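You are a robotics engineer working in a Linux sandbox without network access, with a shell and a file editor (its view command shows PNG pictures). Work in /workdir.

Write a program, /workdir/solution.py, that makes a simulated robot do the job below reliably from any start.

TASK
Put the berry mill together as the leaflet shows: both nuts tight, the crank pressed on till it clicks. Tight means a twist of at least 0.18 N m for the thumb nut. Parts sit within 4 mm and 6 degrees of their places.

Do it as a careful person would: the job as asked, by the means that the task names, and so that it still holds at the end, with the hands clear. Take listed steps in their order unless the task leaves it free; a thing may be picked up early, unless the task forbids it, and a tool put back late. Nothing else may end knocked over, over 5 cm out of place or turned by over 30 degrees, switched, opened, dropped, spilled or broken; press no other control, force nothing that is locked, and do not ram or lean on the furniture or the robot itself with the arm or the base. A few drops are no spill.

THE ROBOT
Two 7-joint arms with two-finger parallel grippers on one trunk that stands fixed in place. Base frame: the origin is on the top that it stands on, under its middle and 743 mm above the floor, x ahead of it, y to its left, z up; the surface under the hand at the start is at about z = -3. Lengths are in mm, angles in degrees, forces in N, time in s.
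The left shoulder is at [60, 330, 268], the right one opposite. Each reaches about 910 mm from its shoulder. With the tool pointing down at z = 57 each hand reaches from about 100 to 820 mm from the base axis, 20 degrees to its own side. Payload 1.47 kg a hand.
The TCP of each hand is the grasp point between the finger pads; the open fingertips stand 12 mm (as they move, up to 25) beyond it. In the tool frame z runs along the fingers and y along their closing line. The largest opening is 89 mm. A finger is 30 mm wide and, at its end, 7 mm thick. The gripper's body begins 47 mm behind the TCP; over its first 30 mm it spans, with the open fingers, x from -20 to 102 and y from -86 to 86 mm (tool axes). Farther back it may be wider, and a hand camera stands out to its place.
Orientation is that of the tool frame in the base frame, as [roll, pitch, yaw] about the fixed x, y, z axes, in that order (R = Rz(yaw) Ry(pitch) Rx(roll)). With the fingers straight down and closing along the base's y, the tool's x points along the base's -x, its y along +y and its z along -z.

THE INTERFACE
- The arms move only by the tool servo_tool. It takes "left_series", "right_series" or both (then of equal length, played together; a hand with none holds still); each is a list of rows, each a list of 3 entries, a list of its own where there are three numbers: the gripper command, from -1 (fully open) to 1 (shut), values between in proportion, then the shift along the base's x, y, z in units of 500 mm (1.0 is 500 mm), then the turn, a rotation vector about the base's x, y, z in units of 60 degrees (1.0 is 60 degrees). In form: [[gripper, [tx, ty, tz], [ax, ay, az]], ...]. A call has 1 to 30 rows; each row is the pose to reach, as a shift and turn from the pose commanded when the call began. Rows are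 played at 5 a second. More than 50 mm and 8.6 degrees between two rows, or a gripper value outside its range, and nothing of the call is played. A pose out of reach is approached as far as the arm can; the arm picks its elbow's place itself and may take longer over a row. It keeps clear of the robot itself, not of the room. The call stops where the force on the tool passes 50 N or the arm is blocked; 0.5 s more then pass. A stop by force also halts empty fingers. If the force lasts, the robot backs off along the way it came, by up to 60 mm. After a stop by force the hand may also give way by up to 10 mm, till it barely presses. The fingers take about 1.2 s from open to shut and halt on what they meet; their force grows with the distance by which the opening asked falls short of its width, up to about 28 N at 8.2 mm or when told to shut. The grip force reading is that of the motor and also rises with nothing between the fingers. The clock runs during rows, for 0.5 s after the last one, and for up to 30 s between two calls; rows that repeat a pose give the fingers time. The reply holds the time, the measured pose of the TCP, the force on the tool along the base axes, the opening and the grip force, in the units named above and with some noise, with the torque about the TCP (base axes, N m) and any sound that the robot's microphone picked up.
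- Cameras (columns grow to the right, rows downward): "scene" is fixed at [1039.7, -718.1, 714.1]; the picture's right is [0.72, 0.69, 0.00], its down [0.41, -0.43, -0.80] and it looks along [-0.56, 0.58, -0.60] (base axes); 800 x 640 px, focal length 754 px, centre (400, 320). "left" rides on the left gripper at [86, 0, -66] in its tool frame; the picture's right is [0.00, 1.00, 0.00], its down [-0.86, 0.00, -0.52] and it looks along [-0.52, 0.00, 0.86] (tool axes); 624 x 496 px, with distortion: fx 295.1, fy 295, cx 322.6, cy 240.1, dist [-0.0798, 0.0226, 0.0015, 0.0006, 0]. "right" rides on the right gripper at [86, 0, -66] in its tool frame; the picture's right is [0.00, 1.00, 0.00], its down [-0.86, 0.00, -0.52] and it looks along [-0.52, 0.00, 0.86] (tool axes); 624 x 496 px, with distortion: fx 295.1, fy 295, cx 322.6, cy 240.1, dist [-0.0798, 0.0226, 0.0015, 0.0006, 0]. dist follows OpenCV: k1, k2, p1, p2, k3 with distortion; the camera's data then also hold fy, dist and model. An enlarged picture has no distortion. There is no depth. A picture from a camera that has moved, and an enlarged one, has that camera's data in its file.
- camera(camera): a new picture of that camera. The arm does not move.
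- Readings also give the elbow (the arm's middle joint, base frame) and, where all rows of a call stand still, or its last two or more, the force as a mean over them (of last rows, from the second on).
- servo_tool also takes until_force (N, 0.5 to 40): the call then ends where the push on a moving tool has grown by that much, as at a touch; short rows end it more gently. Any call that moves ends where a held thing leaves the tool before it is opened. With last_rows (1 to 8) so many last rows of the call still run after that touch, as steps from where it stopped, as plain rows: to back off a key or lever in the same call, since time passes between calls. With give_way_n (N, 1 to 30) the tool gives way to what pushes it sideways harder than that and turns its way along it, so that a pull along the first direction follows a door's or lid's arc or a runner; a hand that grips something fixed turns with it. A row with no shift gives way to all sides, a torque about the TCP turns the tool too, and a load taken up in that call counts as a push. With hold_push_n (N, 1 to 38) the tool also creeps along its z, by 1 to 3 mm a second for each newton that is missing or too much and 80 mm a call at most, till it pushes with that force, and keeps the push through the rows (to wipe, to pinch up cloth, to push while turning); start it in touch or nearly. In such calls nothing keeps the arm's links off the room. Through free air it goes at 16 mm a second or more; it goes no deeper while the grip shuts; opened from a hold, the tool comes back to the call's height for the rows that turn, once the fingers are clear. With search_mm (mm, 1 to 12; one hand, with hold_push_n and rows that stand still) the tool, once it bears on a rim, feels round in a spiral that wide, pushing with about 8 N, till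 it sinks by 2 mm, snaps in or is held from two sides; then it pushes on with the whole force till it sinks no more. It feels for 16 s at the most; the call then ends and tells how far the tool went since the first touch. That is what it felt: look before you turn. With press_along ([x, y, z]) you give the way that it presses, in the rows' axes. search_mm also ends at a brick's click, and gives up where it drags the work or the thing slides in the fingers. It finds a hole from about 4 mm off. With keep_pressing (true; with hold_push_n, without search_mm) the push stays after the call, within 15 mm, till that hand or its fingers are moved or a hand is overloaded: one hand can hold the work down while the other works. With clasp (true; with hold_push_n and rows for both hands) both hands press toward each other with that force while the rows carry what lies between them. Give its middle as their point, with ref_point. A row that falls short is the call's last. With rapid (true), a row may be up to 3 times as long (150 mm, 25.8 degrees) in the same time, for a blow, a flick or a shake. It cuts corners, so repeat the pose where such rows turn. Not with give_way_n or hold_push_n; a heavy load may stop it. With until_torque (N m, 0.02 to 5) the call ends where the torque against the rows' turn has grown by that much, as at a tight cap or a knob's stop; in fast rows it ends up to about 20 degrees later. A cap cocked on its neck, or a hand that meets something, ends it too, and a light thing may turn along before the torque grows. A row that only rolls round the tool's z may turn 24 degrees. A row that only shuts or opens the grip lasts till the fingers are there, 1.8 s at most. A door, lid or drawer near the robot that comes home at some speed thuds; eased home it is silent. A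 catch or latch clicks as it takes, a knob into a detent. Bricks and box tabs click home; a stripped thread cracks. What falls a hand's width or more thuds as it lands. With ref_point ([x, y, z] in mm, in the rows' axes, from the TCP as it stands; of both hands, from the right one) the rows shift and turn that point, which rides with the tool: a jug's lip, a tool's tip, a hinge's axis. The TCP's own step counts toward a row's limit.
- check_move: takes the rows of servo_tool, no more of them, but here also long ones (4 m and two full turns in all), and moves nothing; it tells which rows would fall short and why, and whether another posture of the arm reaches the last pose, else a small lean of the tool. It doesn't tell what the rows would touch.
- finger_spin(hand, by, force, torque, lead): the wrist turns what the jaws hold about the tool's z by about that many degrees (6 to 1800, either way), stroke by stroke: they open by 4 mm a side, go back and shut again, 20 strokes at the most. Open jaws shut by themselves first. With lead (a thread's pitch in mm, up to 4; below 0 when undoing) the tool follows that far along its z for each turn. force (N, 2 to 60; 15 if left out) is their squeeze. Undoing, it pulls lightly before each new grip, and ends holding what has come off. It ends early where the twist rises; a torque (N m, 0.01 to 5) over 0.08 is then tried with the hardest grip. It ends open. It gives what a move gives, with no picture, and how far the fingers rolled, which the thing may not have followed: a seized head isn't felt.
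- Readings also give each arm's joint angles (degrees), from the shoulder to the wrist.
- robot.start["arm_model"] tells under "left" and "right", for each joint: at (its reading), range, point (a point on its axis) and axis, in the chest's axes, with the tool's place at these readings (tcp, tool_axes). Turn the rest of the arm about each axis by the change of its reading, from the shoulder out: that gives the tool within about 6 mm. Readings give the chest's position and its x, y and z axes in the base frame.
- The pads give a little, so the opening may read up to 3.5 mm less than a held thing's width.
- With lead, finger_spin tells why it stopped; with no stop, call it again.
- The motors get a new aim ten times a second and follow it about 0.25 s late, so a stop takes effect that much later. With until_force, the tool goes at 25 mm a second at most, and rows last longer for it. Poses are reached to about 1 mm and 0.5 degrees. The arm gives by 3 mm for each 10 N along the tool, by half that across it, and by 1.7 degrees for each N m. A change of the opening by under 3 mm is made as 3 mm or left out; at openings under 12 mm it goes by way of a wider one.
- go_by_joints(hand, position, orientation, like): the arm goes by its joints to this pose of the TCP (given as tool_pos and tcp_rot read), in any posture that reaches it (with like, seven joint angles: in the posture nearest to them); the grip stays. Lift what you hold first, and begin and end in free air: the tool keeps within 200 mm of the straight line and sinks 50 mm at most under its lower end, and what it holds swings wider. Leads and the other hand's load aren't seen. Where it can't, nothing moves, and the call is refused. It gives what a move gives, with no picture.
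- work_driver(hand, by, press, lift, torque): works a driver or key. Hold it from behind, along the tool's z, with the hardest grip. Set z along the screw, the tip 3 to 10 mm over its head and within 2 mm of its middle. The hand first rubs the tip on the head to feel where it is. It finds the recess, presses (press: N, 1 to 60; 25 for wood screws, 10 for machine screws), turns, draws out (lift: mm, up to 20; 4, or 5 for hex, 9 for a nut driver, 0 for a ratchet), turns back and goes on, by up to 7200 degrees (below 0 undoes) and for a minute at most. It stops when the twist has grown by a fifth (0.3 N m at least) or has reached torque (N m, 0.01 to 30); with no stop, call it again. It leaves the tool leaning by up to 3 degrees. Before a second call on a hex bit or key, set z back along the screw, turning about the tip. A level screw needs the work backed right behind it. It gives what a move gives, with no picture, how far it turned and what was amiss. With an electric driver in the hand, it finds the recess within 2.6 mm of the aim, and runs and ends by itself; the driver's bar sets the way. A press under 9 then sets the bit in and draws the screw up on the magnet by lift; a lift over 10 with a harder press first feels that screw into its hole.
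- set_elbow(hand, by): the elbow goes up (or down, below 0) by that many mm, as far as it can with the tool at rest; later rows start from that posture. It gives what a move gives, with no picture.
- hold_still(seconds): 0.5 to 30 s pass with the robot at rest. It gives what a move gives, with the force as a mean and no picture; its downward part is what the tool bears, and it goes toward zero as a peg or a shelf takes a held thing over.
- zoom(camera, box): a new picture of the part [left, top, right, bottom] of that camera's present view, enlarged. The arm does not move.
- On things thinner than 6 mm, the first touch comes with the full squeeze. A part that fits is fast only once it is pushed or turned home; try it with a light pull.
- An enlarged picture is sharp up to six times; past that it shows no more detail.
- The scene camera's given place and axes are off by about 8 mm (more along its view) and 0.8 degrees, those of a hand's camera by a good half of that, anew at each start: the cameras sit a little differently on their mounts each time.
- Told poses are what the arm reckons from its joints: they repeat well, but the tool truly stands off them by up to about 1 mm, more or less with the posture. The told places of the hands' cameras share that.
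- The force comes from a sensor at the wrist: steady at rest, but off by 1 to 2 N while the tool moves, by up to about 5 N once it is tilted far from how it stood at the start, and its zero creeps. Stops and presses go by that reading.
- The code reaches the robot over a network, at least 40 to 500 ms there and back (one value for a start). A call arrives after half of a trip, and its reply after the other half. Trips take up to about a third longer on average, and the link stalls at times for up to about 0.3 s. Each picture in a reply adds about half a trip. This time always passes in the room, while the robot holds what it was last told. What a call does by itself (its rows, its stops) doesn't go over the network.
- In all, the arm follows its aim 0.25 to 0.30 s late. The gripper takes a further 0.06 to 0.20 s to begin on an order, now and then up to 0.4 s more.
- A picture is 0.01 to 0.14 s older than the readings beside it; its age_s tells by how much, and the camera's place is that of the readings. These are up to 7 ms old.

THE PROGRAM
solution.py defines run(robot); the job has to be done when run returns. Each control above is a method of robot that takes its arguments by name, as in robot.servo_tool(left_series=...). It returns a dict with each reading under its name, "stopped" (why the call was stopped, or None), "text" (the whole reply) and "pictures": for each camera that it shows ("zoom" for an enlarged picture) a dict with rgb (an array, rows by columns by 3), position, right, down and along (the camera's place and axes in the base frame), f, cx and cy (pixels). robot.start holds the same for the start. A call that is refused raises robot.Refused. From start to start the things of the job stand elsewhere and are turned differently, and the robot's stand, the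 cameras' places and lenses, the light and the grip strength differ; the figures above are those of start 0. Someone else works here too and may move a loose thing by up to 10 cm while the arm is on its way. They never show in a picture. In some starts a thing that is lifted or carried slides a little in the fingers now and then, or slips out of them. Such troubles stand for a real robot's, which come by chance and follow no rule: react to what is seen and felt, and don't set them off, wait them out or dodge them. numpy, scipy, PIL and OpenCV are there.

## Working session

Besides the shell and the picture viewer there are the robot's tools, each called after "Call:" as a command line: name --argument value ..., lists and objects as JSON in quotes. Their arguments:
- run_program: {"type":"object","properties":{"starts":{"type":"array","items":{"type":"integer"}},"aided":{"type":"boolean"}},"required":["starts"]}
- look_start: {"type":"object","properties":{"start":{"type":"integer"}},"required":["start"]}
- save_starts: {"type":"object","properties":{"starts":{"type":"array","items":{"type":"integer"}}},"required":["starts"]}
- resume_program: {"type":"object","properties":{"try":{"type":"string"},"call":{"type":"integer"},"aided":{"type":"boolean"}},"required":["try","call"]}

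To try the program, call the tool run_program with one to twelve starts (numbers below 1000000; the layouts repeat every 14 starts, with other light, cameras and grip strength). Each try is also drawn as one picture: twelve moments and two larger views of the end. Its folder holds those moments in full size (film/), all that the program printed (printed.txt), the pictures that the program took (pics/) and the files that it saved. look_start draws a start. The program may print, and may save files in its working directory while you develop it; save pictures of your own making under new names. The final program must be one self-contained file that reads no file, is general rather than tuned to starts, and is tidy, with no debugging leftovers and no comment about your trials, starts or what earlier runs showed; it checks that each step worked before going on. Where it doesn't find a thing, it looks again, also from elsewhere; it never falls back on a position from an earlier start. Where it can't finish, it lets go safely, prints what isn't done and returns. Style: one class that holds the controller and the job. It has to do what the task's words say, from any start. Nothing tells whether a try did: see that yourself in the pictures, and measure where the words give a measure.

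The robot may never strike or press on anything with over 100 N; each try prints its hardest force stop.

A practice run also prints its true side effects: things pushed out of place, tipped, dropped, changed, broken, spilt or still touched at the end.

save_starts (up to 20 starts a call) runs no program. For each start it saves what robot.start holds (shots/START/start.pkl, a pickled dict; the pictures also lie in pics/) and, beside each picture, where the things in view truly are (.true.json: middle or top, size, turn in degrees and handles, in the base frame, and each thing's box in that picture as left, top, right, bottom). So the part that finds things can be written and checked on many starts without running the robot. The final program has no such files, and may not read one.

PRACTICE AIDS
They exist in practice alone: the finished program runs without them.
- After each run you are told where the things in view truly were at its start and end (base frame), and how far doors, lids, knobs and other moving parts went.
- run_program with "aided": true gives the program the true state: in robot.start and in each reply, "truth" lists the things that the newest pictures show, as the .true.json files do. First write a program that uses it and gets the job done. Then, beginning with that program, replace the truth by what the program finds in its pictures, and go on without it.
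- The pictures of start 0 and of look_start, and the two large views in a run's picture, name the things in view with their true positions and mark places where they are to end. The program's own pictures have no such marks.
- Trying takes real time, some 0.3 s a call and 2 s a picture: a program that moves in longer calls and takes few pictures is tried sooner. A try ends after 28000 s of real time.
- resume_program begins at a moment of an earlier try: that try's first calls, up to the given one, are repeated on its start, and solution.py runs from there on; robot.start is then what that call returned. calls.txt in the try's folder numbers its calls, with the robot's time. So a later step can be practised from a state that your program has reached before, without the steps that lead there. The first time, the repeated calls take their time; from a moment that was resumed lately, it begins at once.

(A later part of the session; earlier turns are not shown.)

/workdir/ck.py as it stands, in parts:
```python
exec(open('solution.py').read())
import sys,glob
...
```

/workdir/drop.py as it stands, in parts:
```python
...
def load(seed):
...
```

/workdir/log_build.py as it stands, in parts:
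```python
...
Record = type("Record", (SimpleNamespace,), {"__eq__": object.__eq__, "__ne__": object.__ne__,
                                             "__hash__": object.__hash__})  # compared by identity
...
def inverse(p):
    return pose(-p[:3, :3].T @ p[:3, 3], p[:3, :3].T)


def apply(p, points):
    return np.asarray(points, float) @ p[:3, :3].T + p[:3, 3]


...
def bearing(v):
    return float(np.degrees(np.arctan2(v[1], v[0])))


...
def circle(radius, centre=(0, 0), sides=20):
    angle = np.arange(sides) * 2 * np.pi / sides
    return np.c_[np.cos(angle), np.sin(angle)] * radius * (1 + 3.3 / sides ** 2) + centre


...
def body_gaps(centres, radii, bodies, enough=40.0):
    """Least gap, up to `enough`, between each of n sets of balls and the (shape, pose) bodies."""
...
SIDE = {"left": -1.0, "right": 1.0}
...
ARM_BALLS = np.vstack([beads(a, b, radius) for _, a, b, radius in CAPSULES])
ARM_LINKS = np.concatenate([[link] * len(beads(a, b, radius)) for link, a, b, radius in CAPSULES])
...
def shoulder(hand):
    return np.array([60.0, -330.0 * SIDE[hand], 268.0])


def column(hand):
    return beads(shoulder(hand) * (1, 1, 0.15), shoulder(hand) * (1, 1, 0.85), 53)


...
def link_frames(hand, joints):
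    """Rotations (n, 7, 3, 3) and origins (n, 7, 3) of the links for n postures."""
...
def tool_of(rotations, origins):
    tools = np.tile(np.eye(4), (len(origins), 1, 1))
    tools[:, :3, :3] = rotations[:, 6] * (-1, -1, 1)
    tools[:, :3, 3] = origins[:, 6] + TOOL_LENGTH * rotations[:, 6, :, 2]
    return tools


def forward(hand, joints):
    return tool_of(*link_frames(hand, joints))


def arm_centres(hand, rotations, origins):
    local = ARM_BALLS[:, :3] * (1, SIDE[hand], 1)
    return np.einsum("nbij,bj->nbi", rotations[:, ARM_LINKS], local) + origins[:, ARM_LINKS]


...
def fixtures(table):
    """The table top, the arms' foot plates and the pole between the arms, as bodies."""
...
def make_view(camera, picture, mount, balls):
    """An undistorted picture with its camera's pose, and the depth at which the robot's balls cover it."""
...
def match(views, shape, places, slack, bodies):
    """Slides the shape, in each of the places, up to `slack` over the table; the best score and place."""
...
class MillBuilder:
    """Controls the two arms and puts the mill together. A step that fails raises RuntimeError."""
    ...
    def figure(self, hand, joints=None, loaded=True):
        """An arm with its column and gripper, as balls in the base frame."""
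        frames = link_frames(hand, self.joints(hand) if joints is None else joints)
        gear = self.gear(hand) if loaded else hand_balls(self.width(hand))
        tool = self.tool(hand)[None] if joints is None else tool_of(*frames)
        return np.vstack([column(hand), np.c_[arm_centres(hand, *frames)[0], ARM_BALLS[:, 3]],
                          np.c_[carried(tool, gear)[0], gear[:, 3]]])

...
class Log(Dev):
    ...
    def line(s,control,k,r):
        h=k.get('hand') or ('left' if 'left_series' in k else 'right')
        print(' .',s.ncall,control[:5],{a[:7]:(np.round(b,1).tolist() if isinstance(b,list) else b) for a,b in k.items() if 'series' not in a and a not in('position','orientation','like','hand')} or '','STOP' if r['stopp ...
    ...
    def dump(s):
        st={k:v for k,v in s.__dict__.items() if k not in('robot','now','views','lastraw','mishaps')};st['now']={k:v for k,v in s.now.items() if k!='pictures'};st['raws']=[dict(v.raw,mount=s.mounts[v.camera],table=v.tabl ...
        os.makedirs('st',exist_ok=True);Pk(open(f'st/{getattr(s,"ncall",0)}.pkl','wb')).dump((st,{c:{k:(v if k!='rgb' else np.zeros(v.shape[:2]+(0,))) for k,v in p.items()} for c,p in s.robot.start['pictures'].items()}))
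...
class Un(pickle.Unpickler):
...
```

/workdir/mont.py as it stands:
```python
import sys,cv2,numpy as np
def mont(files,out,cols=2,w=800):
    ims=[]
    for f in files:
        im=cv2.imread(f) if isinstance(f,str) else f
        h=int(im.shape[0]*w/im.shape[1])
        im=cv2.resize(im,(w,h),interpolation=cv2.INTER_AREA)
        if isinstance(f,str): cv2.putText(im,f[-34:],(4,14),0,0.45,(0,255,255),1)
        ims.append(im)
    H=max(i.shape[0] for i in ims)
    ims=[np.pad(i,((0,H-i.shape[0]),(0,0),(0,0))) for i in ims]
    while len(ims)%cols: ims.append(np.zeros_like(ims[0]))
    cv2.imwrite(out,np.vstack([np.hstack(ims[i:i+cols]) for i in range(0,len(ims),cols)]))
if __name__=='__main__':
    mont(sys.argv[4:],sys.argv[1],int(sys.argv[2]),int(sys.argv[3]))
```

```bash
cd /workdir && cat src/e_see.py
```

```text
# ------------------------------------------------------------------ seeing

# The stuffs' colours against the table's, as log(R/G), log(B/G), log(brightness): middles, then spreads.
COLOURS = np.array([
    (0.00, 0.00, -0.05, 0.03, 0.035, 0.45), (0.82, -0.03, -0.80, 0.19, 0.25, 0.55),
    (0.35, -0.22, -0.02, 0.07, 0.13, 0.42), (0.32, -0.60, -0.15, 0.09, 0.26, 0.50),
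    (0.09, 0.18, -0.82, 0.05, 0.08, 0.40), (0.125, 0.10, 0.35, 0.04, 0.08, 0.35),
    (-0.07, 0.49, -0.25, 0.09, 0.12, 0.45), (0.10, 0.13, 0.20, 0.05, 0.07, 0.60),
    (0.29, -0.04, -0.36, 0.055, 0.09, 0.30), (0.09, 0.18, -0.85, 0.05, 0.08, 0.45)], np.float32)
SHADE, BOUNCE = (0, 0, -0.8), (0, -0.25, -1.2)  # what shade does to a colour, and light that comes off the table
WIDE_REACHES = (16, 12, 8, 6, 4, 3, 2)
GRIPPER_EDGE = 0.75  # the slope below a hand camera's axis from which on it sees only the gripper's body
FINE = 2000  # pictures are kept as whole numbers, in so many steps to the unit


def make_view(camera, picture, mount, balls):
    """An undistorted picture with its camera's pose, and the depth at which the robot's balls cover it."""
    told = pose(picture["position"], np.array([picture["right"], picture["down"], picture["along"]]).T)
    rgb = picture["rgb"].astype(np.float32)
    level = np.log(cv2.GaussianBlur(rgb, (0, 0), 1.0) + 6)
    tint = np.dstack([level[..., 0] - level[..., 1], level[..., 2] - level[..., 1], level.mean(2)])
    view = Record(camera=camera, told=told, place=told @ mount, f=picture["f"], table=None,
                  centre=np.array([picture["cx"], picture["cy"]]) - 0.5, size=np.array(rgb.shape[1::-1]),
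                  tint=np.int16(FINE * tint), smooth=np.int16(FINE * cv2.GaussianBlur(np.sqrt(rgb), (0, 0), 0.8)),
                  robot=np.full(rgb.shape[:2], 30000, np.int16))
    centres = apply(inverse(view.place), balls[:, :3])
    for i in np.argsort(-centres[:, 2]):
        radius = balls[i, 3] + 0.015 * np.linalg.norm(centres[i])
        rim = centres[i] + circle(radius, sides=10) @ across(centres[i])[:2]
        if rim[:, 2].min() > 3:
            outline = np.clip(project(view, rim), -2e4, 2e4).astype(np.int32)
            cv2.fillConvexPoly(view.robot, outline, float(centres[i, 2] - balls[i, 3] / 2))
    if camera in HANDS:
        view.robot[max(int(view.centre[1] + GRIPPER_EDGE * view.f), 0):] = 0
    return view


def across(direction):
    """Three unit rows: two across the direction and one along it."""
    along = unit(np.asarray(direction, float))
    first = unit(np.cross(along, X if abs(along[0]) < 0.8 else Y))
    return np.array([first, np.cross(along, first), along])


def project(view, local):
    return local[..., :2] / np.maximum(local[..., 2:], 1e-3) * view.f + view.centre


def rays_to(view, spots):
    return np.c_[(spots - view.centre) / view.f, np.ones(len(spots))]


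def pick(image, spots):
    """The image's values at the spots, (..., 2)."""
    flat = spots.reshape(-1, 2).astype(np.float32)
    rows = np.resize(flat, (len(flat) // 1000 + 1, 1000, 2))
    values = cv2.remap(image, rows, None, cv2.INTER_LINEAR, borderMode=cv2.BORDER_REPLICATE) / np.float32(FINE)
    return values.reshape(-1, *image.shape[2:])[:len(flat)].reshape(*spots.shape[:-1], *image.shape[2:])


def in_sight(view, local, border=2):
    """Which points, in the camera's frame, lie in the picture and are not behind the robot."""
    spots = project(view, local)
    within = ((spots > border) & (spots < view.size - 1 - border)).all(-1) & (local[..., 2] > 20)
    columns, rows = np.clip(np.round(spots), 0, view.size - 1).astype(int).T
    return within & (view.robot[rows, columns] > local[..., 2])


def table_tint(view, table):
    """The greenest of the common colours where the view meets the table top, or None."""
    local = apply(inverse(view.place), plan_grid((400, 0, table), 75, 8.0))
    tint = pick(view.tint, project(view, local))[in_sight(view, local)]
    if len(tint) < 300:
        return None
    counts, reds, blues = np.histogram2d(tint[:, 0], tint[:, 1], 80, ((-0.5, 0.3), (-0.7, 0.1)))
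    counts = ndimage.gaussian_filter(counts, 1.5)
    peaks = np.argwhere((counts == ndimage.maximum_filter(counts, 7)) & (counts > 0.2 * counts.max()))
    red, blue = min(peaks, key=lambda peak: 2 * peak[0] + peak[1])
    return np.median(tint[np.hypot(tint[:, 0] - reds[red], tint[:, 1] - blues[blue]) < 0.05], axis=0)


def likeness(view, spots, light=0.0):
    """For each spot and stuff, how well the colour suits it: 1 for the stuff that it suits best.
    Wood may be as yellow as brass, and brass may glint white."""
    tint = pick(view.tint, spots) - (view.table + light).astype(np.float32)
    misfit = (((tint[..., None, :] - COLOURS[:, :3]) / COLOURS[:, 3:]) ** 2).sum(-1)
    suits = np.exp((misfit.min(-1, keepdims=True) - misfit) / 5).astype(np.float32)
    suits[..., WOOD] = np.maximum(suits[..., WOOD], 0.85 * suits[..., BRASS] * (tint[..., 0] > 0.2))
    suits[..., BRASS] = np.maximum(suits[..., BRASS], 0.75 * suits[..., WHITE] * (tint[..., 2] > 0.35))
    return suits


def plan_grid(middle, half, step):
    """A level square of (2 half + 1)^2 points, x in the outer order."""
    line = np.arange(-half, half + 1) * step
    return np.stack(np.meshgrid(line, line, [0.0], indexing="ij"), -1).reshape(-1, 3) + middle


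def plan_view(view, grid, bodies):
    """The picture laid onto a grid: likenesses (n, n, stuffs) and where neither robot nor bodies show."""
    side, local = int(np.sqrt(len(grid))), apply(inverse(view.place), grid)
    seen, origin = in_sight(view, local), view.place[:3, 3]
    colours = np.zeros((len(grid), len(COLOURS)), np.float32)
    colours[seen] = likeness(view, project(view, local[seen]))
    covered = np.zeros(len(grid), bool)
    covered[seen] = cast(bodies, origin, grid[seen] - origin)[3] >= 0
    seen = seen.reshape(side, side) & ~ndimage.binary_dilation(covered.reshape(side, side))
    return colours.reshape(side, side, -1) * seen[..., None], seen.astype(np.float32)


def table_outline(views, table):
    """The convex outline of the table top, as far as the views show it."""
    grid = plan_grid((350, 0, table), 110, 10.0)
    green = np.max([ndimage.binary_opening(plan_view(view, grid, ())[0][..., TABLE] > 0.9) for view in views], 0)
    patches = ndimage.label(ndimage.binary_opening(green, iterations=2))[0].ravel()
    sizes = np.bincount(patches, patches > 0)
    return cv2.convexHull(grid[sizes[patches] > 0.2 * sizes.max(), :2].astype(np.float32))


def inside(outline, spot):
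    """How far the spot lies inside the outline; below 0 outside."""
    return cv2.pointPolygonTest(outline, (float(spot[0]), float(spot[1])), True)


def likely_spots(views, shape, bodies, middle, reach):
    """Places where the views show a patch of the shape's main stuff amid the table, the best first."""
    step = max(shape.radius / 8, reach / 150)
    grid = plan_grid(middle, int(reach / step), step)
    total, weight, size = 0.0, 0.5, shape.radius / step
    for view in views:
        colours, seen = plan_view(view, grid, bodies)
        near, wide = (ndimage.gaussian_filter(seen, share * size) for share in (0.35, 1.1))
        patch = ndimage.gaussian_filter(colours[..., shape.stuff[0]], 0.35 * size)
        table = ndimage.gaussian_filter(colours[..., TABLE], 1.1 * size) / np.maximum(wide, 0.1)
        total, weight = total + patch * np.minimum(table * 2, 1), weight + near
    score = total / weight
    peaks = np.flatnonzero((score == ndimage.maximum_filter(score, int(size) + 2)) & (score > 0.06))
    return grid[peaks[np.argsort(-score.ravel()[peaks])]]


def match(views, shape, places, slack, bodies):
    """Slides the shape, in each of the places, up to `slack` over the table; the best score and place."""
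    step, half = shape.radius / 13, 22
    middle, spare = np.mean([apply(place, shape.middle) for place in places], axis=0), int(slack / step) + 1
    inner, side = plan_grid(middle, half, step), 2 * half + 1
    laid = [(view, *plan_view(view, plan_grid(middle, half + spare, step), bodies)) for view in views]
    worth = [seen[half:-half, half:-half].mean() * unit(view.place[:3, 3] - middle)[2] for view, _, seen in laid]
    laid = [laid[i] for i in np.argsort(worth)[::-1][:3]]
    main, best = shape.stuff[0], (0.0, places[0])
    for place in places:
        suits, asked = 0.0, 0.0
        for view, colours, seen in laid:
            origin = view.place[:3, 3]
            _, _, stuff, owner = (array.reshape(side, side, -1)[..., 0]
                                  for array in cast([(shape, place)], origin, inner - origin))
            body = owner >= 0
            ring = ndimage.binary_dilation(body, iterations=2) & ~body
            foreign = np.maximum(colours[..., main], 0.6 * (seen - colours[..., TABLE]))
            asked = asked + slide(foreign, ring) + 0.15 * body.sum() / len(laid)
            for each in np.unique(stuff[body]):
                patch = (stuff == each) * (body.sum() / (stuff == each).sum()) ** 0.25
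                suits, asked = suits + slide(colours[..., each], patch), asked + slide(seen, patch)
        score = suits / (asked + 1e-6) * 1.15
        if score.max() > best[0]:
            offset = (np.array(np.unravel_index(score.argmax(), score.shape)) - spare) * step
            best = float(score.max()), moved(place, (*offset, 0))
    return best


def slide(image, template):
    return cv2.matchTemplate(np.ascontiguousarray(image), template.astype(np.float32), cv2.TM_CCORR)


def resting(shape, down, yaw, spot, table):
    """The shape lying on the table with its side `down` below and its middle over the spot."""
    rotation = Rotation.align_vectors([-Z], [down])[0].as_matrix()
    place = turn(Z, yaw) @ pose(rotation=rotation)
    middle = apply(place, shape.middle)
    return moved(place, (spot[0] - middle[0], spot[1] - middle[1], table - bottom(shape, place)))


def search(views, kind, shape, down, level, spot, bodies):
    """The best score and place for such a thing near the spot, lying on its side `down` at the level."""
    period = 360 / len(kind.twins) if abs(down[2]) == 1 else 360
    places = [resting(shape, down, yaw, spot, level) for yaw in np.arange(0, period, 20)]
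    score, place = match(views, shape, places, shape.radius * 0.7, bodies)
    if score < 0.25:
        return score, place
    return match(views, shape, [spun(shape, place, yaw) for yaw in range(-12, 13, 4)], shape.radius * 0.2, bodies)


def spun(shape, place, yaw):
    """The place turned about the upright through the shape's middle."""
    pivot = pose(apply(place, shape.middle))
    return pivot @ turn(Z, yaw) @ inverse(pivot) @ place


def find_leaflet(views, table, bodies):
    """The leaflet, from the notch that it cuts into the table and from its printed pictures: score and place."""
    step, half, spare = 10.0, 115, 30
    low = [plan_view(view, plan_grid((350, 0, table), half, step), bodies) for view in views]
    green = np.max([colours[..., TABLE] for colours, _ in low], axis=0)
    ground = 2 * green - np.max([seen for _, seen in low], axis=0)
    prints = {}
    for height, view in itertools.product(PRINTED, views):
        local = apply(inverse(view.place), plan_grid((350, 0, table + height), half, step))
        red = pick(view.tint, project(view, local))[:, 0] - view.table[0]
        red = (red * in_sight(view, local)).reshape(green.shape)
        ink, paper = ndimage.uniform_filter(1.0 * (red > 0.21), 3), 1.0 * (abs(red - 0.13) < 0.07)
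        prints.setdefault(height, []).append((ink, ndimage.uniform_filter(paper, 2)))
    cells, best = plan_grid((0, 0, 0), spare, step), (-np.inf, None)
    for yaw in range(0, 360, 3):
        x, y, _ = apply(turn(Z, -yaw), cells).T.reshape(3, 2 * spare + 1, -1)

        def mean(inner, outer, near, far):
            area = (abs(x) >= inner) & (abs(x) < outer) & (y > near) & (y < far)
            return slide(ground, area / area.sum())

        def at(image, *offset):
            return np.roll(image, -np.round(apply(turn(Z, yaw), (*offset, 0))[:2] / step).astype(int), (0, 1))

        score = mean(0, 220, -136, -100) - mean(0, 200, -92, 0) + mean(222, 270, -110, -50) / 2
        for height, columns in PRINTED.items():
            marks = np.max([ink * at(paper, 52, 0) * at(paper, -52, 0) for ink, paper in prints[height]], axis=0)
            marks, back = ndimage.maximum_filter(marks, 2), 141 * height / 265 - 96
            score += 0.6 * sum(at(marks, along, back) for along in columns)[spare:-spare, spare:-spare]
        if score.max() > best[0]:
            offset = (np.array(np.unravel_index(score.argmax(), score.shape)) - (half - spare)) * step
            best = float(score.max()), shift(350 + offset[0], offset[1], table) @ turn(Z, yaw)
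    return best


def find_table_end(views, leaflet, bodies):
    """The pose of the table's edge behind the leaflet: x runs along it and y away from the table."""
    grid = plan_grid((0, -150, 0), 170, 5.0)
    laid = [plan_view(view, apply(leaflet, grid), bodies) for view in views]
    green = ndimage.binary_opening(np.max([colours[..., TABLE] > 0.9 for colours, _ in laid], axis=0), iterations=2)
    beyond = np.max([seen for _, seen in laid], axis=0).astype(bool) & ~green
    border = grid[(green & ndimage.binary_dilation(ndimage.binary_opening(beyond, iterations=2))).ravel()]

    def sharpness(yaw):
        counts = [np.histogram(line, 400, (-1200, 1200))[0] * 1.0 for line in apply(turn(Z, -yaw), border).T[:2]]
        return (ndimage.gaussian_filter1d(counts, 1.0) ** 2).sum() * (1 - (yaw / 25) ** 2)

    square = turn(Z, max(np.arange(-12, 12.1, 0.5), key=sharpness))
    depth = apply(inverse(square), grid)[:, 1].reshape(green.shape)
    end = max(range(90, 131, 5), key=lambda end: (green.astype(float) - beyond)[(depth > 60) & (depth < end)].sum())
    return leaflet @ square @ shift(y=end)


def edge_points(view, shape, local, others, spacing=6.0):
    """Points of the shape (at `local` in the camera's frame) on edges that should show, and their pixel normals."""
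    front = (shape.normals @ inverse(local)[:3, 3] > shape.levels)[shape.faces]
    ends = shape.corners[shape.edges[(front[:, 0] != front[:, 1]) | (front[:, 0] & ~shape.smooth)]]
    spans = np.diff(project(view, apply(local, ends)), axis=1)[:, 0]
    counts = np.minimum(np.linalg.norm(spans, axis=1) / spacing + 0.7, 60).astype(int)
    share = np.concatenate([(np.arange(count) + 0.5) / max(count, 1) for count in counts])[:, None]
    ends, normals = np.repeat(ends, counts, 0), np.repeat(unit(spans)[:, ::-1] * (1, -1), counts, 0)
    points = ends[:, 0] * (1 - share) + ends[:, 1] * share
    shown = in_sight(view, apply(local, points), 6)
    points, normals = points[shown], normals[shown]
    spots = project(view, apply(local, points))
    bodies = [(shape, local)] + [(other_shape, inverse(view.place) @ place) for other_shape, place in others]
    rays = rays_to(view, np.vstack([spots, spots + 1.5 * normals, spots - 1.5 * normals]))
    depth, facing, stuff, _ = (np.split(array, 3) for array in cast(bodies, np.zeros(3), rays))
    step = (stuff[1] != stuff[2]) | ((facing[1] * facing[2]).sum(1) < 0.9) | (abs(depth[1] - depth[2]) > 6)
    shown = step & (depth[0] > apply(local, points)[:, 2] - 0.8)
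    return points[shown], normals[shown]


def edge_offsets(view, spots, normals, reach):
    """How far along each normal the most telling edge of the picture lies; nan where there is none."""
    steps = np.arange(-reach - 1, reach + 1.01, 0.5)
    lines = spots[:, None] + normals[:, None] * steps[:, None]
    profile = sum(pick(view.smooth, lines + normals[:, None, ::-1] * (side, -side)) for side in (-2, 0, 2)) / 3
    change = profile[:, 2:] - profile[:, :-2]
    slope = np.linalg.norm(change - 0.6 * change.mean(2, keepdims=True), axis=2)
    before, here, after, steps = slope[:, :-2], slope[:, 1:-1], slope[:, 2:], steps[2:-2]
    worth = np.where((here > before) & (here >= after), np.sqrt(here) * np.exp(-(steps / reach) ** 2), 0)
    best = np.arange(len(spots)), worth.argmax(1)
    bend = np.minimum(before[best] - 2 * here[best] + after[best], -1e-6)
    return np.where(worth[best] > 0.225, steps[best[1]] + 0.25 * (before[best] - after[best]) / bend, np.nan)


def fit_edges(views, shape, model, spreads, others=(), reaches=(9, 6, 4, 3, 2)):
    """Adjusts numbers, each expected within its spread, till the shape at model(numbers, view), a pose in the
    camera's frame, lies on the pictures' edges. Returns them and the share of its edges that were found."""
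    spreads, numbers, support = np.asarray(spreads, float), np.zeros(len(spreads)), 0.0
    for reach in reaches:
        pairs, asked = [], 0
        for view in views:
            local = model(numbers * spreads, view)
            points, normals = edge_points(view, shape, local, others)
            spots = project(view, apply(local, points))
            offsets = edge_offsets(view, spots, normals, reach) if len(points) else np.zeros(0)
            found, asked = np.isfinite(offsets), asked + len(points)
            pairs.append((view, points[found], normals[found], ((spots * normals).sum(1) + offsets)[found]))

        def misses(trial):
            return np.concatenate([(project(view, apply(model(trial * spreads, view), points)) * normals).sum(1) - at
                                   for view, points, normals, at in pairs])

        miss = misses(numbers)
        if len(miss) < 8:
            return numbers * spreads, 0.0
        rates = np.column_stack([(misses(numbers + 0.01 * axis) - miss) / 0.01 for axis in np.eye(len(numbers))])
        step = np.zeros(len(numbers))
        for _ in range(6):
            weights = min(1, 60 * len(views) / len(miss)) / (1 + ((miss + rates @ step) / (reach / 3)) ** 2)
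            weighted = rates.T * weights
            step = -np.linalg.solve(weighted @ rates + np.eye(len(step)), weighted @ miss + numbers)
        numbers, support = numbers + step, np.sum(abs(miss + rates @ step) < 1.5) / asked
    return numbers * spreads, support


def refine(views, shape, place, spreads, others=(), reaches=(9, 6, 4, 3, 2), pivot=None):
    """The place put right by the edges, free within the spreads along and about the pivot's axes; also the support."""
    pivot = pose(apply(place, shape.middle)) if pivot is None else pivot

    def placed(numbers):
        return pivot @ nudge(numbers) @ inverse(pivot) @ place

    numbers, support = fit_edges(views, shape, lambda numbers, view: inverse(view.place) @ placed(numbers),
                                 spreads, others, reaches)
    return placed(numbers), support


def support_of(views, shape, place, others):
    """The share of the shape's edges that the views show right at the place."""
    return refine(views, shape, place, np.full(6, 0.35), others, (3, 2))[1]


def agreement(view, shape, place, others=()):
    """How well the view's colours suit the shape at the place, and the share of the shape that it shows.
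    A black top may gleam like steel."""
    origin = view.place[:3, 3]
    middle = apply(place, shape.middle)
    rays = plan_grid((0, 0, 0), 20, shape.radius / 18) @ across(middle - origin) + middle - origin
    depth, normals, stuff, owner = cast([(shape, place)], origin, rays)
    rays, depth, normals, stuff = (array[owner == 0] for array in (rays, depth, normals, stuff))
    local = (rays * depth[:, None]) @ view.place[:3, :3]
    shown = in_sight(view, local) & (cast(others, origin, rays)[0] > 0.9999 * depth)
    if not shown.any():
        return 0.0, 0.0
    spots, upward = project(view, local[shown]), normals[shown, 2]
    suits = likeness(view, spots)
    suits[:, BLACK] = np.maximum(suits[:, BLACK], 0.7 * suits[:, STEEL] * (upward > 0.9))
    suits = np.max([suits, 0.8 * likeness(view, spots, SHADE),
                    0.8 * likeness(view, spots, BOUNCE) * (upward[:, None] < 0.1)], axis=0)
    return suits[np.arange(len(spots)), stuff[shown]].mean(), shown.mean()


def nearest_views(views, spot, bodies):
    """The two views that show the spot largest, those of the hands before the fixed camera's."""
    clear = [view for view in views if in_sight(view, apply(inverse(view.place), [spot]), 8)[0]
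             and cast(bodies, view.place[:3, 3], (spot - view.place[:3, 3])[None])[0][0] > 1]
    return sorted(clear, key=lambda view: (view.camera not in HANDS, np.linalg.norm(spot - view.place[:3, 3])))[:2]


def suitability(views, shape, place, others):
    """How well the colours suit the shape at the place, over all that the views show of it."""
    suits, shown = np.array([agreement(view, shape, place, others) for view in views]).T
    return (suits @ shown) / (shown.sum() + 0.01)


def settle(views, shape, place, others, spread=6.0, level=True):
    """Fits a thing to the views that show it best: how well it suits, and its place.
    A level thing keeps its height and its tilt."""
    middle = apply(place, shape.middle)
    worth = np.array([agreement(view, shape, place, others)[1] * view.f / np.linalg.norm(middle - view.place[:3, 3])
                      * (1.0 if view.camera in HANDS else 0.2) for view in views])
    views = [views[i] for i in np.argsort(-worth)[:4] if worth[i] > 0.3 * worth.max()]
    if not views:
        return Record(rating=0.0, place=place)
    reaches = [reach for reach in WIDE_REACHES if reach <= max(worth.max() * spread * 1.5, 4)] + [2]
    spreads = (spread, spread, 0.3, 0.2, 0.2, spread) if level else np.full(6, spread)
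    place, support = refine(views, shape, place, spreads, others, reaches)
    return Record(rating=support * suitability(views, shape, place, others), place=place)


def by_evidence(views, shape, fits):
    """Fits of a thing on its different faces, the likeliest first: more edges at stake weigh more."""
    for fit in fits:
        edges = sum(len(edge_points(view, shape, inverse(view.place) @ fit.place, ())[0]) for view in views)
        fit.evidence = fit.rating * edges ** 0.35
    return sorted(fits, key=lambda fit: -fit.evidence)


def best_of(fits, margin=0.0):
    """The best of the fits; the first, unless another beats it by the margin."""
    fits = list(fits)
    return max(fits, key=lambda fit: fit.rating + margin * (fit is fits[0]), default=Record(rating=0.0, place=None))


def track(views, shape, place, others, spread):
    """Fits a thing near the place where it was; where that suits poorly, also from places round about."""
    fit = settle(views, shape, place, others, spread)
    offsets = circle(5, sides=6) if fit.rating < 0.6 else ()
    return best_of([fit] + [settle(views, shape, moved(place, (x, y, 0)), others, spread) for x, y in offsets], 0.1)


def perch(views, shape, place, others):
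    """Fits a thing that the first view shows at the place, but that may lie higher and askew on something.
    A fit that sinks into other things counts for less."""
    def fitted(start, **freedom):
        fit = settle(views, shape, start, others, **freedom)
        fit.rating *= max(1 - 2 * np.mean(body_gaps(apply(fit.place, skin(shape))[:, None], [0.0], others) < -1), 0)
        return fit

    ray = views[0].place[:3, 3] - apply(place, shape.middle)
    fits = [fitted(moved(place, lift * ray / ray[2]), spread=10, level=False) for lift in (3, 10, 18, 30)]
    return best_of([fitted(place), fitted(best_of(fits).place, spread=10, level=False)] + fits, 0.12)


def fit_leaflet(views, guess, table, others):
    """The leaflet's place and scale, by its edges, and their support."""
    foot = moved(guess, (0, 0, table - guess[2, 3])) @ shift(y=-96)

    def placed(numbers):
        return foot @ shift(*numbers[:2]) @ turn(Z, numbers[2]) @ shift(y=96 * (1 + numbers[3]))

    def model(numbers, view):
        local = inverse(view.place) @ placed(numbers)
        return pose(local[:3, 3] / (1 + numbers[3]), local[:3, :3])

    numbers, support = fit_edges(views, build(LEAFLET.solids[:1]), model, (10, 10, 3, 0.04), others, (12, 9, 6, 4, 3))
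    return Record(place=placed(numbers), scale=1 + numbers[3], support=support)
```

```bash
cd /workdir && export OMP_NUM_THREADS=1 OPENBLAS_NUM_THREADS=1 && sed -i "s/exec(open('solution.py').read())/exec(open('log_build.py').read())/" ck.py && cat > lb.sh <<'E'
#!/bin/bash
# builds log_build.py without touching solution.py
cd /workdir/src; cat a_head.py b_solid.py c_parts.py d_arm.py e_see.py g_motion.py f_look.py h_handle.py i_job.py x_dev.py x_log.py > ../log_build.py
E
chmod +x lb.sh; ls runs/061_start3134/st; cat > t109.py <<'E'
exec(open('ck.py').read().split("if __name")[0])
print=builtins.print
def state(run,n):
    st,pics=Un(open(f'runs/{run}/st/{n}.pkl','rb')).load()
    m=MillBuilder.__new__(MillBuilder);m.__dict__.update(st);m.robot=Record(start=dict(pictures=pics),Refused=KeyError);m.mishaps=(RuntimeError,)
    m.views=[]
    for r in st['raws']:
        p=dict(r['picture']);p['rgb']=cv2.imdecode(p['rgb'],1);v=make_view(r['camera'],p,r['mount'],r['balls']);v.table=r['table'];v.rgb=p['rgb'];m.views.append(v)
    return m
E
cat > t110.py <<'E'
exec(open('t109.py').read())
m=state('061_start3134',325)
print('wall',m.wall[:3,3].round(),bearing(m.wall[:3,0]),'leaf',m.leaflet.place[:3,3].round(),bearing(m.leaflet.place[:3,0]), 'front',m.room[-1][0].lows)
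print(m.outline[:,0].round().tolist())
q=np.array([75,-65,13,124,4,103,44.]);f=m.figure('left',q);d=apply(inverse(m.wall),f[:,:3])[:,1]+f[:,3];i=d.argmax();print(d.max(),f[i].round())
n=len(column('left'));a=f[n:n+len(ARM_LINKS)]
for L in range(6): print(L,a[ARM_LINKS==L].round().tolist(), d[n:n+len(ARM_LINKS)][ARM_LINKS==L].max().round())
E
python t110.py; ls runs/061_start3134/pics | awk -F_ '$1>310 && $1<335' | grep png
```

```text
112.pkl
153.pkl
18.pkl
205.pkl
298.pkl
325.pkl
382.pkl
72.pkl
wall [578. 269.  -5.] -35.01904588344161 leaf [506. 167.  -5.] -39.01904588344162 front [[-3000.           -12.62777277    -5.        ]]
[[1180.0, -160.0], [1140.0, -120.0], [970.0, 0.0], [250.0, 500.0], [160.0, 560.0], [140.0, 570.0], [130.0, 570.0], [30.0, 540.0], [10.0, 520.0], [-360.0, -140.0], [-340.0, -160.0], [-270.0, -210.0], [640.0, -840.0], [670.0, -860.0], [690.0, -870.0], [710.0, -850.0], [740.0, -810.0], [850.0, -660.0], [930.0, -550.0], [1040.0, -390.0], [1180.0, -180.0]]
-10.083014174375421 [ 45. 573. 450.  47.]
0 [[74.0, 334.0, 268.0, 53.0], [44.0, 326.0, 268.0, 53.0], [13.0, 317.0, 268.0, 53.0], [-17.0, 309.0, 268.0, 53.0]] -183.0
1 [[-22.0, 308.0, 268.0, 49.0], [-27.0, 336.0, 281.0, 49.0], [-32.0, 364.0, 294.0, 49.0], [-37.0, 392.0, 308.0, 49.0], [-42.0, 420.0, 321.0, 49.0], [-28.0, 428.0, 323.0, 51.0], [-0.0, 438.0, 324.0, 51.0], [28.0, 448.0, 325.0, 51.0], [20.0, 479.0, 340.0, 48.0], [15.0, 496.0, 348.0, 48.0], [11.0, 514.0, 357.0, 48.0]] -77.0
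2 [[-3.0, 535.0, 383.0, 49.0], [-16.0, 548.0, 409.0, 49.0], [-29.0, 560.0, 435.0, 49.0], [10.0, 567.0, 443.0, 47.0], [28.0, 570.0, 447.0, 47.0], [45.0, 573.0, 450.0, 47.0]] -10.0
3 [[44.0, 565.0, 478.0, 44.0], [40.0, 555.0, 505.0, 44.0], [36.0, 545.0, 532.0, 44.0], [32.0, 535.0, 559.0, 44.0], [-2.0, 527.0, 553.0, 45.0], [-31.0, 521.0, 548.0, 45.0], [-29.0, 490.0, 565.0, 44.0], [-28.0, 469.0, 578.0, 44.0], [-27.0, 447.0, 590.0, 44.0], [-26.0, 425.0, 602.0, 44.0]] -20.0
4 [[4.0, 401.0, 623.0, 36.0], [20.0, 388.0, 634.0, 36.0], [35.0, 375.0, 645.0, 36.0], [36.0, 344.0, 662.0, 39.0], [36.0, 327.0, 672.0, 39.0], [36.0, 309.0, 682.0, 39.0]] -185.0
5 [[-1.0, 304.0, 676.0, 45.0], [-36.0, 300.0, 671.0, 45.0], [-16.0, 261.0, 676.0, 45.0], [-15.0, 245.0, 686.0, 45.0], [-15.0, 229.0, 695.0, 45.0], [-10.0, 221.0, 667.0, 43.0], [-5.0, 214.0, 643.0, 43.0]] -259.0
314_zoom.png
317_zoom.png
320_zoom.png
322_zoom.png
328_zoom.png
330_zoom.png
331_zoom.png
333_zoom.png
```

```bash
cd /workdir && python -c "
import cv2,numpy as np
a=cv2.imread('runs/061_start3134/pics/328_zoom.png');b=cv2.imread('runs/061_start3134/pics/320_zoom.png');c=cv2.imread('runs/061_start3134/pics/322_zoom.png')
print(a.shape,b.shape)
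from mont import mont
mont([cv2.imread('runs/061_start3134/pics/000_scene.png')[:320,100:500],a,b,c],'v/a.png',2,624)
"; grep -n "^32[0-9] " runs/061_start3134/calls.txt
```

```text
(497, 624, 3) (497, 624, 3)
320:320 652.8 s zoom
321:321 655.9 s go_by_joints
322:322 656.0 s zoom
323:323 665.3 s go_by_joints
324:324 669.8 s go_by_joints
325:325 670.0 s zoom
326:326 670.1 s zoom
327:327 670.3 s zoom
328:328 675.9 s go_by_joints
329:329 677.5 s go_by_joints
```

View /workdir/v/a.png

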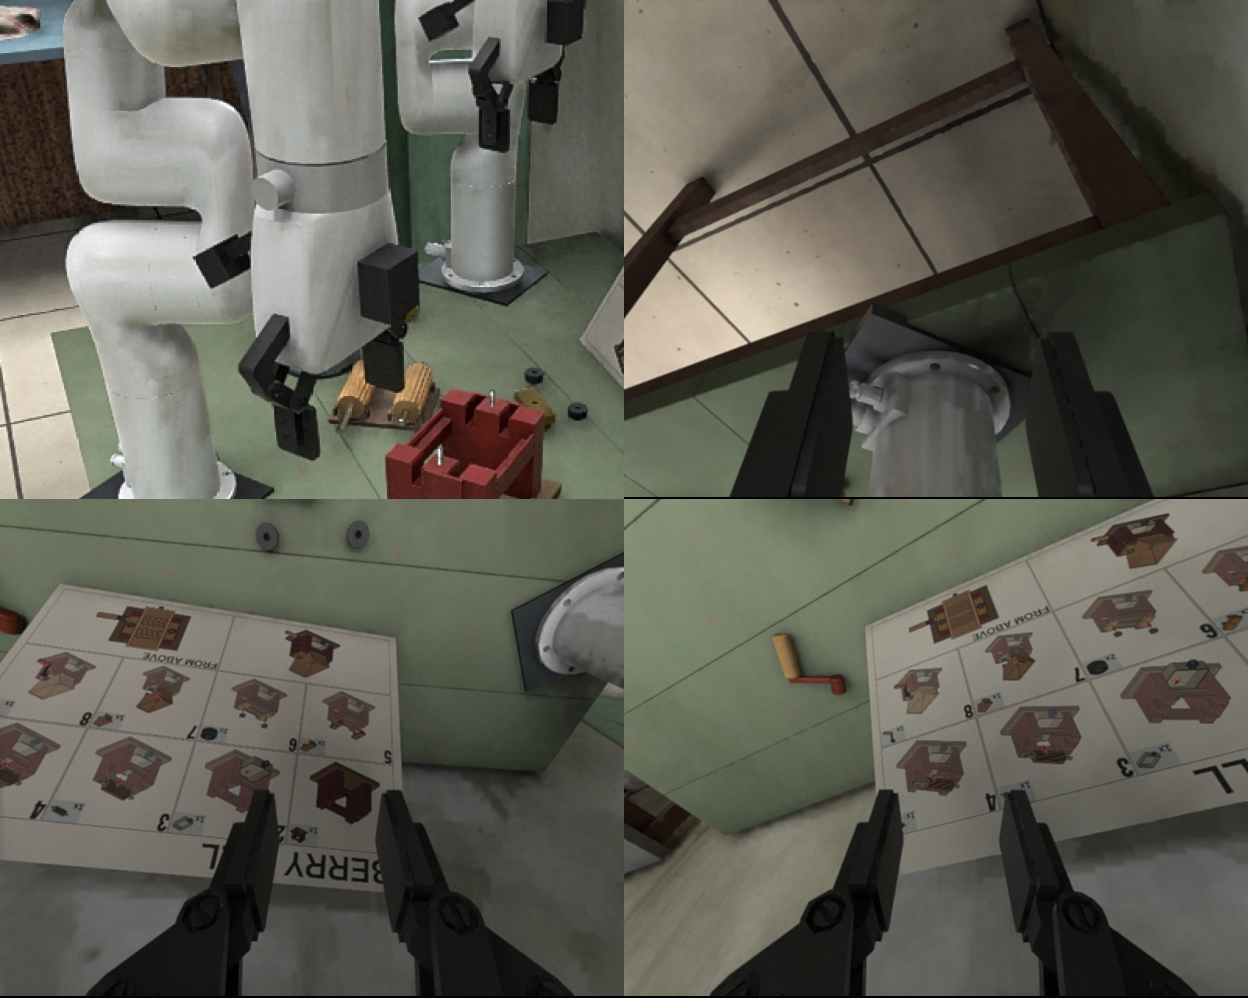

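```bash
cd /workdir && export OMP_NUM_THREADS=1 OPENBLAS_NUM_THREADS=1 && cat > t111.py <<'E'
exec(open('ck.py').read().split("if __name")[0])
print=builtins.print
import re
rows=[]
for f in sorted(glob.glob('runs/0[456]*/dev.txt')):
    q={}
    for l in open(f):
        k=re.match(r' \. (\d+) (\w+) .*?(STOP)? ([lr]) \[.*? q (\[[^\]]*\]) ?(DEV\d+)?(.*)',l)
        if k:
            new=np.array(eval(k[5]),float)
            if k[2]=='go_by' and k[4] in q: rows.append((f[5:-8],int(k[1]),k[4],q[k[4]],new,'stop' if 'STOP' in l else 'ok',int(k[6][3:]) if k[6] else 0,k[7][:150]))
            q[k[4]]=new;continue
        k=re.match(r'(\d+) REFUSED go_by_joints (.*?) \[(.*?)\] \[(.*?)\]',l)
        if k:
            like=np.array(k[4].split(),float);p=np.array(k[3].split(),float)
            h=min('lr',key=lambda h:np.linalg.norm(forward('left' if h=='l' else 'right',like)[0][:3,3]-p))
            if h in q: rows.append((f[5:-8],int(k[1]),h,q[h],like,'ref',0,k[2][:60]))
pickle.dump(rows,open('t111.pkl','wb'))
from collections import Counter
print(len(rows),len({r[0] for r in rows}),Counter(r[5] for r in rows),Counter(r[7] for r in rows if r[5]=='ref'))
print('DEV ok',np.histogram([r[6] for r in rows if r[5]=='ok'],[0,6,12,20,40,80,400])[0])
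for r in rows:
    if r[5]=='ok' and r[6]>=20 or r[5]=='stop' and 'held thing' not in r[7] or 'leant' in r[7]: print(r[0],r[1],r[2],r[3].astype(int).tolist(),r[4].astype(int).tolist(),*r[5:])
E
python t111.py | cut -c1-300
```

```text
6255 66 Counter({'ok': 6218, 'stop': 22, 'ref': 15}) Counter({'it found no way there; nothing moved': 15})
DEV ok [5761  311  117   26    0    3]
042_start2812 117 r [12, 0, -10, 117, 10, 68, 2] [-7, 2, -27, 130, 23, 58, 57] ok 28  
042_start2812 118 r [-7, 2, -27, 130, 23, 58, 57] [-7, 1, -27, 130, 23, 58, 57] ok 28  
046_start2818 5 l [4, -23, 10, 89, 0, 109, -94] [56, -47, 6, 90, -9, 142, 18] ok 81  
046_start2818 232 r [20, -7, 6, 128, 1, 59, 85] [38, 2, 21, 129, -1, 49, 3] ok 21  
046_start2818 233 r [38, 2, 21, 129, -1, 49, 3] [38, 2, 21, 129, -1, 49, 3] ok 21  
046_start2818 234 r [38, 2, 21, 129, -1, 49, 3] [38, 2, 21, 129, -1, 49, 3] ok 21  
046_start2820 26 l [-2, -4, 12, 104, 10, 80, -5] [14, 1, 25, 88, 10, 86, -65] ok 25  
046_start2820 27 l [14, 1, 25, 88, 10, 86, -65] [14, 1, 25, 88, 10, 86, -64] ok 25  
046_start2820 28 l [14, 1, 25, 88, 10, 86, -64] [14, 1, 25, 88, 10, 86, -64] ok 25  
048_start2822 13 l [27, -20, 2, 80, 1, 120, -1] [28, -25, 4, 88, 2, 115, 0] stop 46  ['the left forearm leant on something, up to 25 N', 'stopped (left hand): the arm was blocked']
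048_start2822 17 l [28, -25, 4, 88, 2, 115, 0] [19, -10, 8, 58, 1, 127, 34] ok 0  ['the left forearm leant on something, up to 11 N']
048_start2832 5 l [-6, -24, 2, 86, 4, 113, -106] [110, -46, 3, 85, -12, 148, 71] ok 160  
050_start2842 189 l [29, -3, 18, 94, 1, 88, 29] [43, 0, 34, 129, 0, 51, 61] ok 33  
051_start2846 42 l [8, -8, 13, 79, -8, 104, 114] [-18, -39, 26, 83, -15, 130, 118] ok 22  
051_start2846 229 r [15, -4, 0, 125, 17, 64, 67] [37, 2, 22, 129, -1, 49, 8] ok 22  
051_start2846 230 r [37, 2, 22, 129, -1, 49, 8] [37, 2, 22, 129, -1, 49, 8] ok 22  
051_start2846 231 r [37, 2, 22, 129, -1, 49, 8] [37, 2, 22, 129, -1, 49, 8] ok 22  
051_start2850 209 r [95, -55, 2, 131, 1, 94, -37] [133, -32, 25, 92, 164, -86, -131] ok 172  
051_start2850 303 r [5, -4, 1, 64, 12, 104, 74] [15, -46, -21, 67, 40, 142, 64] ok 32  
056_start3053 473 l [46, -36, 10, 87, -4, 66, -107] [111, -49, 20, 84, -40, 81, -125] ok 35  
058_start3094 137 l [30, -3, 18, 95, 1, 88, 30] [43, 0, 33, 129, 0, 51, 61] ok 33  
058_start3094 139 l [49, -6, 13, 132, -6, 46, 31] [55, 0, 21, 129, 0, 52, 61] ok 21  
058_start3106 115 r [8, 6, -1, 96, 2, 81, 37] [-13, 2, -21, 129, 23, 58, 57] ok 21  
058_start3106 116 r [-13, 2, -21, 129, 23, 58, 57] [-13, 2, -21, 129, 23, 58, 57] ok 21  
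058_start3106 117 r [-13, 2, -21, 129, 23, 58, 57] [-13, 2, -21, 129, 23, 58, 57] ok 21  
061_start3129 457 l [43, -5, 2, 118, -2, 82, -3] [53, 1, 13, 109, -14, 90, -97] ok 39  
061_start3134 115 r [2, 5, -5, 111, 11, 70, 13] [-13, 2, -21, 130, 23, 58, 57] ok 22  
061_start3134 116 r [-13, 2, -21, 130, 23, 58, 57] [-13, 2, -21, 130, 23, 58, 57] ok 22  
061_start3134 117 r [-13, 2, -21, 130, 23, 58, 57] [-13, 2, -21, 130, 23, 58, 57] ok 22  
061_start3134 218 l [85, -39, -1, 71, 15, 113, -42] [63, -52, 17, 87, 66, 91, -106] ok 31  
061_start3134 325 l [-79, -62, -10, 121, 14, 121, -39] [75, -65, 13, 124, 4, 103, 44] stop 107  ['the left forearm leant on something, up to 99 N', 'hardest press of base, trunk or arm so far: 96 N', 'stopped (left hand): the arm was blocked (fo
061_start3134 382 l [101, -44, 14, 125, -13, 122, -21] [91, -35, 12, 120, -11, 111, -19] stop 22  ['hardest press of base, trunk or arm so far: 96 N', 'stopped (left hand): the arm was blocked (arm near the other arm)']
061_start3134 516 l [68, -27, -1, 126, 2, 84, 37] [88, -42, 46, 78, -4, 145, 72] ok 28  ['hardest press of base, trunk or arm so far: 96 N']
```

```bash
cd /workdir && export OMP_NUM_THREADS=1 OPENBLAS_NUM_THREADS=1 && cat > t112.py <<'E'
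exec(open('ck.py').read().split("if __name")[0])
print=builtins.print
rows=pickle.load(open('t111.pkl','rb'));H={'l':'left','r':'right'}
pole=fixtures(0)[-1:]
def info(h,q):
    a=arm_centres(h,*link_frames(h,q))
    g=np.array([body_gaps(a[:,[i]],ARM_BALLS[[i],3],pole,300.) for i in range(a.shape[1])]).T
    return g,a
print('refused')
for r in rows:
    if r[5]=='ref':
        g,a=info(H[r[2]],np.linspace(r[3],r[4],21));k,i=np.unravel_index(g.argmin(),g.shape)
        print(r[0],r[1],r[2],r[3].astype(int).tolist(),r[4].astype(int).tolist(),'goal %.0f path %.0f at %d link %d'%(g[-1].min(),g.min(),k,ARM_LINKS[i]),a[k,i].round())
print('accepted, back-leaning')
out=[]
for h in 'lr':
    R=[r for r in rows if r[5]=='ok' and r[2]==h];Q=np.array([r[4] for r in R]);g,a=info(H[h],Q)
    for r,gg,aa in zip(R,g,a):
        if r[4][1]<-38 and -75<r[4][0]<20 and not(abs(r[4][1]+50)<3 and abs(r[4][2])<3 and r[4][3]>122): out.append((gg.min(),h,r[4].astype(int).tolist(),r[6],ARM_LINKS[gg.argmin()],aa[gg.argmin()].round()))
out.sort(key=lambda x:x[0]);print(len(out))
for o in out[:30]: print('%.0f'%o[0],*o[1:])
E
python t112.py | cut -c1-220
```

```text
refused
042_start2807 72 r [18, -19, 3, 101, -5, 79, 7] [-23, -62, 4, 108, -10, 107, 14] goal 136 path 136 at 20 link 3 [-100. -246.  611.]
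046_start2807 72 r [18, -19, 3, 101, -5, 79, 8] [-23, -62, 4, 108, -10, 107, 14] goal 136 path 136 at 20 link 3 [-100. -246.  611.]
046_start2818 203 l [17, -13, -2, 94, 5, 100, 2] [-27, -54, -5, 104, 11, 131, 0] goal 149 path 149 at 20 link 1 [  4. 217. 341.]
048_start2822 412 r [19, 39, -3, 61, -43, 59, -67] [28, 45, 0, 70, 20, 105, 26] goal 183 path 182 at 6 link 1 [  29. -251.  268.]
050_start2841 97 r [19, 33, 9, 31, -8, 81, 58] [30, 53, 0, 54, -4, 82, -22] goal 183 path 182 at 5 link 1 [  29. -251.  268.]
051_start2822 384 r [18, 32, 1, 64, -41, 59, -49] [28, 45, 0, 70, 20, 105, 26] goal 183 path 182 at 8 link 1 [  28. -251.  268.]
051_start2849 13 r [4, -19, 2, 92, -1, 102, -83] [-25, -56, 5, 105, 2, 121, -47] goal 132 path 132 at 20 link 3 [-112. -234.  592.]
051_start2849 74 r [19, -19, 2, 101, -5, 79, 8] [-23, -62, 3, 108, -10, 107, 14] goal 139 path 139 at 20 link 3 [-118. -243.  594.]
051_start2850 210 r [133, -32, 25, 92, 164, -86, -131] [142, -51, 25, 135, 106, -20, -69] goal 177 path 176 at 17 link 5 [-109. -284.  601.]
055_start3037 377 r [33, 43, 2, 69, -25, 45, -132] [40, 47, 0, 64, 5, 99, 10] goal 176 path 176 at 20 link 1 [  82. -214.  353.]
056_start3053 647 l [4, 9, -47, 159, -62, -42, 23] [0, -2, -14, 133, -37, 18, -11] goal 189 path 187 at 0 link 1 [ 54. 245. 268.]
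058_start3106 66 r [73, 2, 1, 117, 5, 71, 90] [75, 32, 0, 79, 13, 83, 41] goal 149 path 149 at 20 link 2 [  97. -134.  489.]
061_start3129 13 r [3, -19, 3, 92, -1, 102, -83] [-26, -56, 6, 105, 2, 121, -47] goal 127 path 127 at 20 link 3 [-109. -229.  592.]
061_start3129 73 r [18, -19, 3, 101, -5, 79, 8] [-23, -62, 4, 108, -10, 107, 14] goal 136 path 136 at 20 link 3 [-100. -246.  611.]
061_start3134 246 l [9, -18, 8, 79, -3, 92, 67] [-17, -63, 13, 75, -11, 111, 68] goal 41 path 41 at 20 link 5 [-146.  166.  787.]
accepted, back-leaning
323
33 l [-71, -66, 6, 98, 17, 150, 66] 0 3 [-73.  96. 553.]
36 l [-72, -67, 14, 110, -12, 146, 22] 0 2 [  8.  83. 426.]
41 r [-54, -63, 23, 115, 12, 128, 9] 0 2 [ -55. -114.  438.]
47 l [-56, -55, -10, 78, 0, 121, 49] 0 3 [-92. 162. 645.]
52 l [-64, -62, -10, 107, -15, 101, 8] 0 2 [-37. 118. 453.]
57 r [-46, -67, 7, 128, 10, 109, -21] 0 2 [ -99. -135.  428.]
59 l [-69, -59, 14, 135, -6, 134, 84] 0 2 [  4. 108. 459.]
62 l [-70, -59, 3, 124, -9, 112, 46] 0 2 [ -0. 113. 463.]
62 l [-64, -59, -8, 96, 4, 147, 74] 0 2 [-31. 126. 465.]
63 l [-51, -58, 16, 132, 14, 120, 58] 0 2 [-59. 138. 462.]
64 l [-51, -62, -6, 102, 0, 144, 107] 0 2 [-80. 142. 453.]
67 l [-56, -58, 1, 118, -9, 119, 24] 0 2 [-50. 138. 467.]
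73 l [-59, -56, 0, 120, 2, 129, -30] 0 2 [-37. 139. 475.]
75 r [-50, -55, 15, 117, 7, 119, -21] 0 2 [ -56. -149.  474.]
80 l [-73, -54, 21, 146, 13, 85, 64] 0 2 [ 29. 118. 475.]
82 l [-50, -54, 9, 107, 2, 143, -11] 0 2 [-56. 156. 480.]
82 l [-43, -55, 19, 108, 4, 127, -11] 0 2 [-76. 161. 472.]
86 r [-42, -57, 12, 130, 0, 114, -45] 0 2 [ -86. -164.  468.]
86 l [-71, -51, 29, 167, 23, 81, -4] 0 2 [ 30. 125. 482.]
87 r [-56, -53, -2, 153, 6, 86, 15] 0 2 [ -42. -155.  486.]
87 r [-67, -50, 29, 144, 15, 78, 84] 0 2 [  17. -131.  486.]
89 r [-56, -47, 40, 146, 29, 75, 145] 0 2 [ -11. -144.  490.]
91 r [-9, -53, 35, 115, 2, 84, 76] 18 3 [  -6. -165.  610.]
92 l [-72, -44, -32, 160, -34, 75, -26] 0 2 [-77. 169. 487.]
93 l [-41, -75, -18, 152, -6, 99, -78] 0 2 [-144.  155.  396.]
93 l [-42, -49, 32, 165, 26, 81, -3] 0 2 [-60. 168. 488.]
93 l [-41, -72, -17, 150, -9, 109, -138] 0 2 [-138.  159.  410.]
93 l [-56, -46, 9, 94, -6, 149, 36] 0 3 [-10. 184. 625.]
94 l [-38, -55, 20, 132, -2, 124, -7] 0 2 [-90. 173. 472.]
95 r [-35, -55, 29, 116, -4, 108, 36] 0 2 [ -97. -174.  467.]
```

```bash
cd /workdir && export OMP_NUM_THREADS=1 OPENBLAS_NUM_THREADS=1 && cat > t113.py <<'E'
exec(open('ck.py').read().split("if __name")[0])
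print=builtins.print
rows=pickle.load(open('t111.pkl','rb'));H={'l':'left','r':'right'}
def feat(r):
    h=H[r[2]];R,O=link_frames(h,r[4]);t=tool_of(R,O)[0];s=shoulder(h);m=np.array([1,SIDE[h],1])
    return (O[0,3]-s)*m,(O[0,5]-s)*m,(t[:3,3]-s)*m
F=[feat(r) for r in rows]
S=700;ims=[]
for name,fx,lim in (('q1,q2',lambda r,f:(r[4][0],r[4][1]),170),('elbow xy',lambda r,f:f[0][:2],330),('wrist xy',lambda r,f:f[1][:2],400),('tool xy',lambda r,f:f[2][:2],400)):
    im=np.full((S,S,3),255,np.uint8);cv2.line(im,(S//2,0),(S//2,S),(200,)*3);cv2.line(im,(0,S//2),(S,S//2),(200,)*3)
    for pas in (0,1):
      for r,f in zip(rows,F):
        x,y=fx(r,f);p=(int(S/2+x/lim*S/2),int(S/2-y/lim*S/2))
        if pas==0: cv2.circle(im,p,1,(120,120,120),-1)
        elif r[5]=='ref': cv2.circle(im,p,5,(0,0,255),2)
        elif r[6]>=60 and 'held' not in r[7]: cv2.circle(im,p,7,(255,0,0),2)
        elif r[6]>=15 and r[5]=='ok': cv2.circle(im,p,3,(0,160,0),1)
    cv2.putText(im,f'{name} +-{lim}',(5,20),0,.7,(0,0,0),2);ims.append(im)
mont(ims,'v/a.png',2,600)
E
python t113.py
```

```text
(no output)
```

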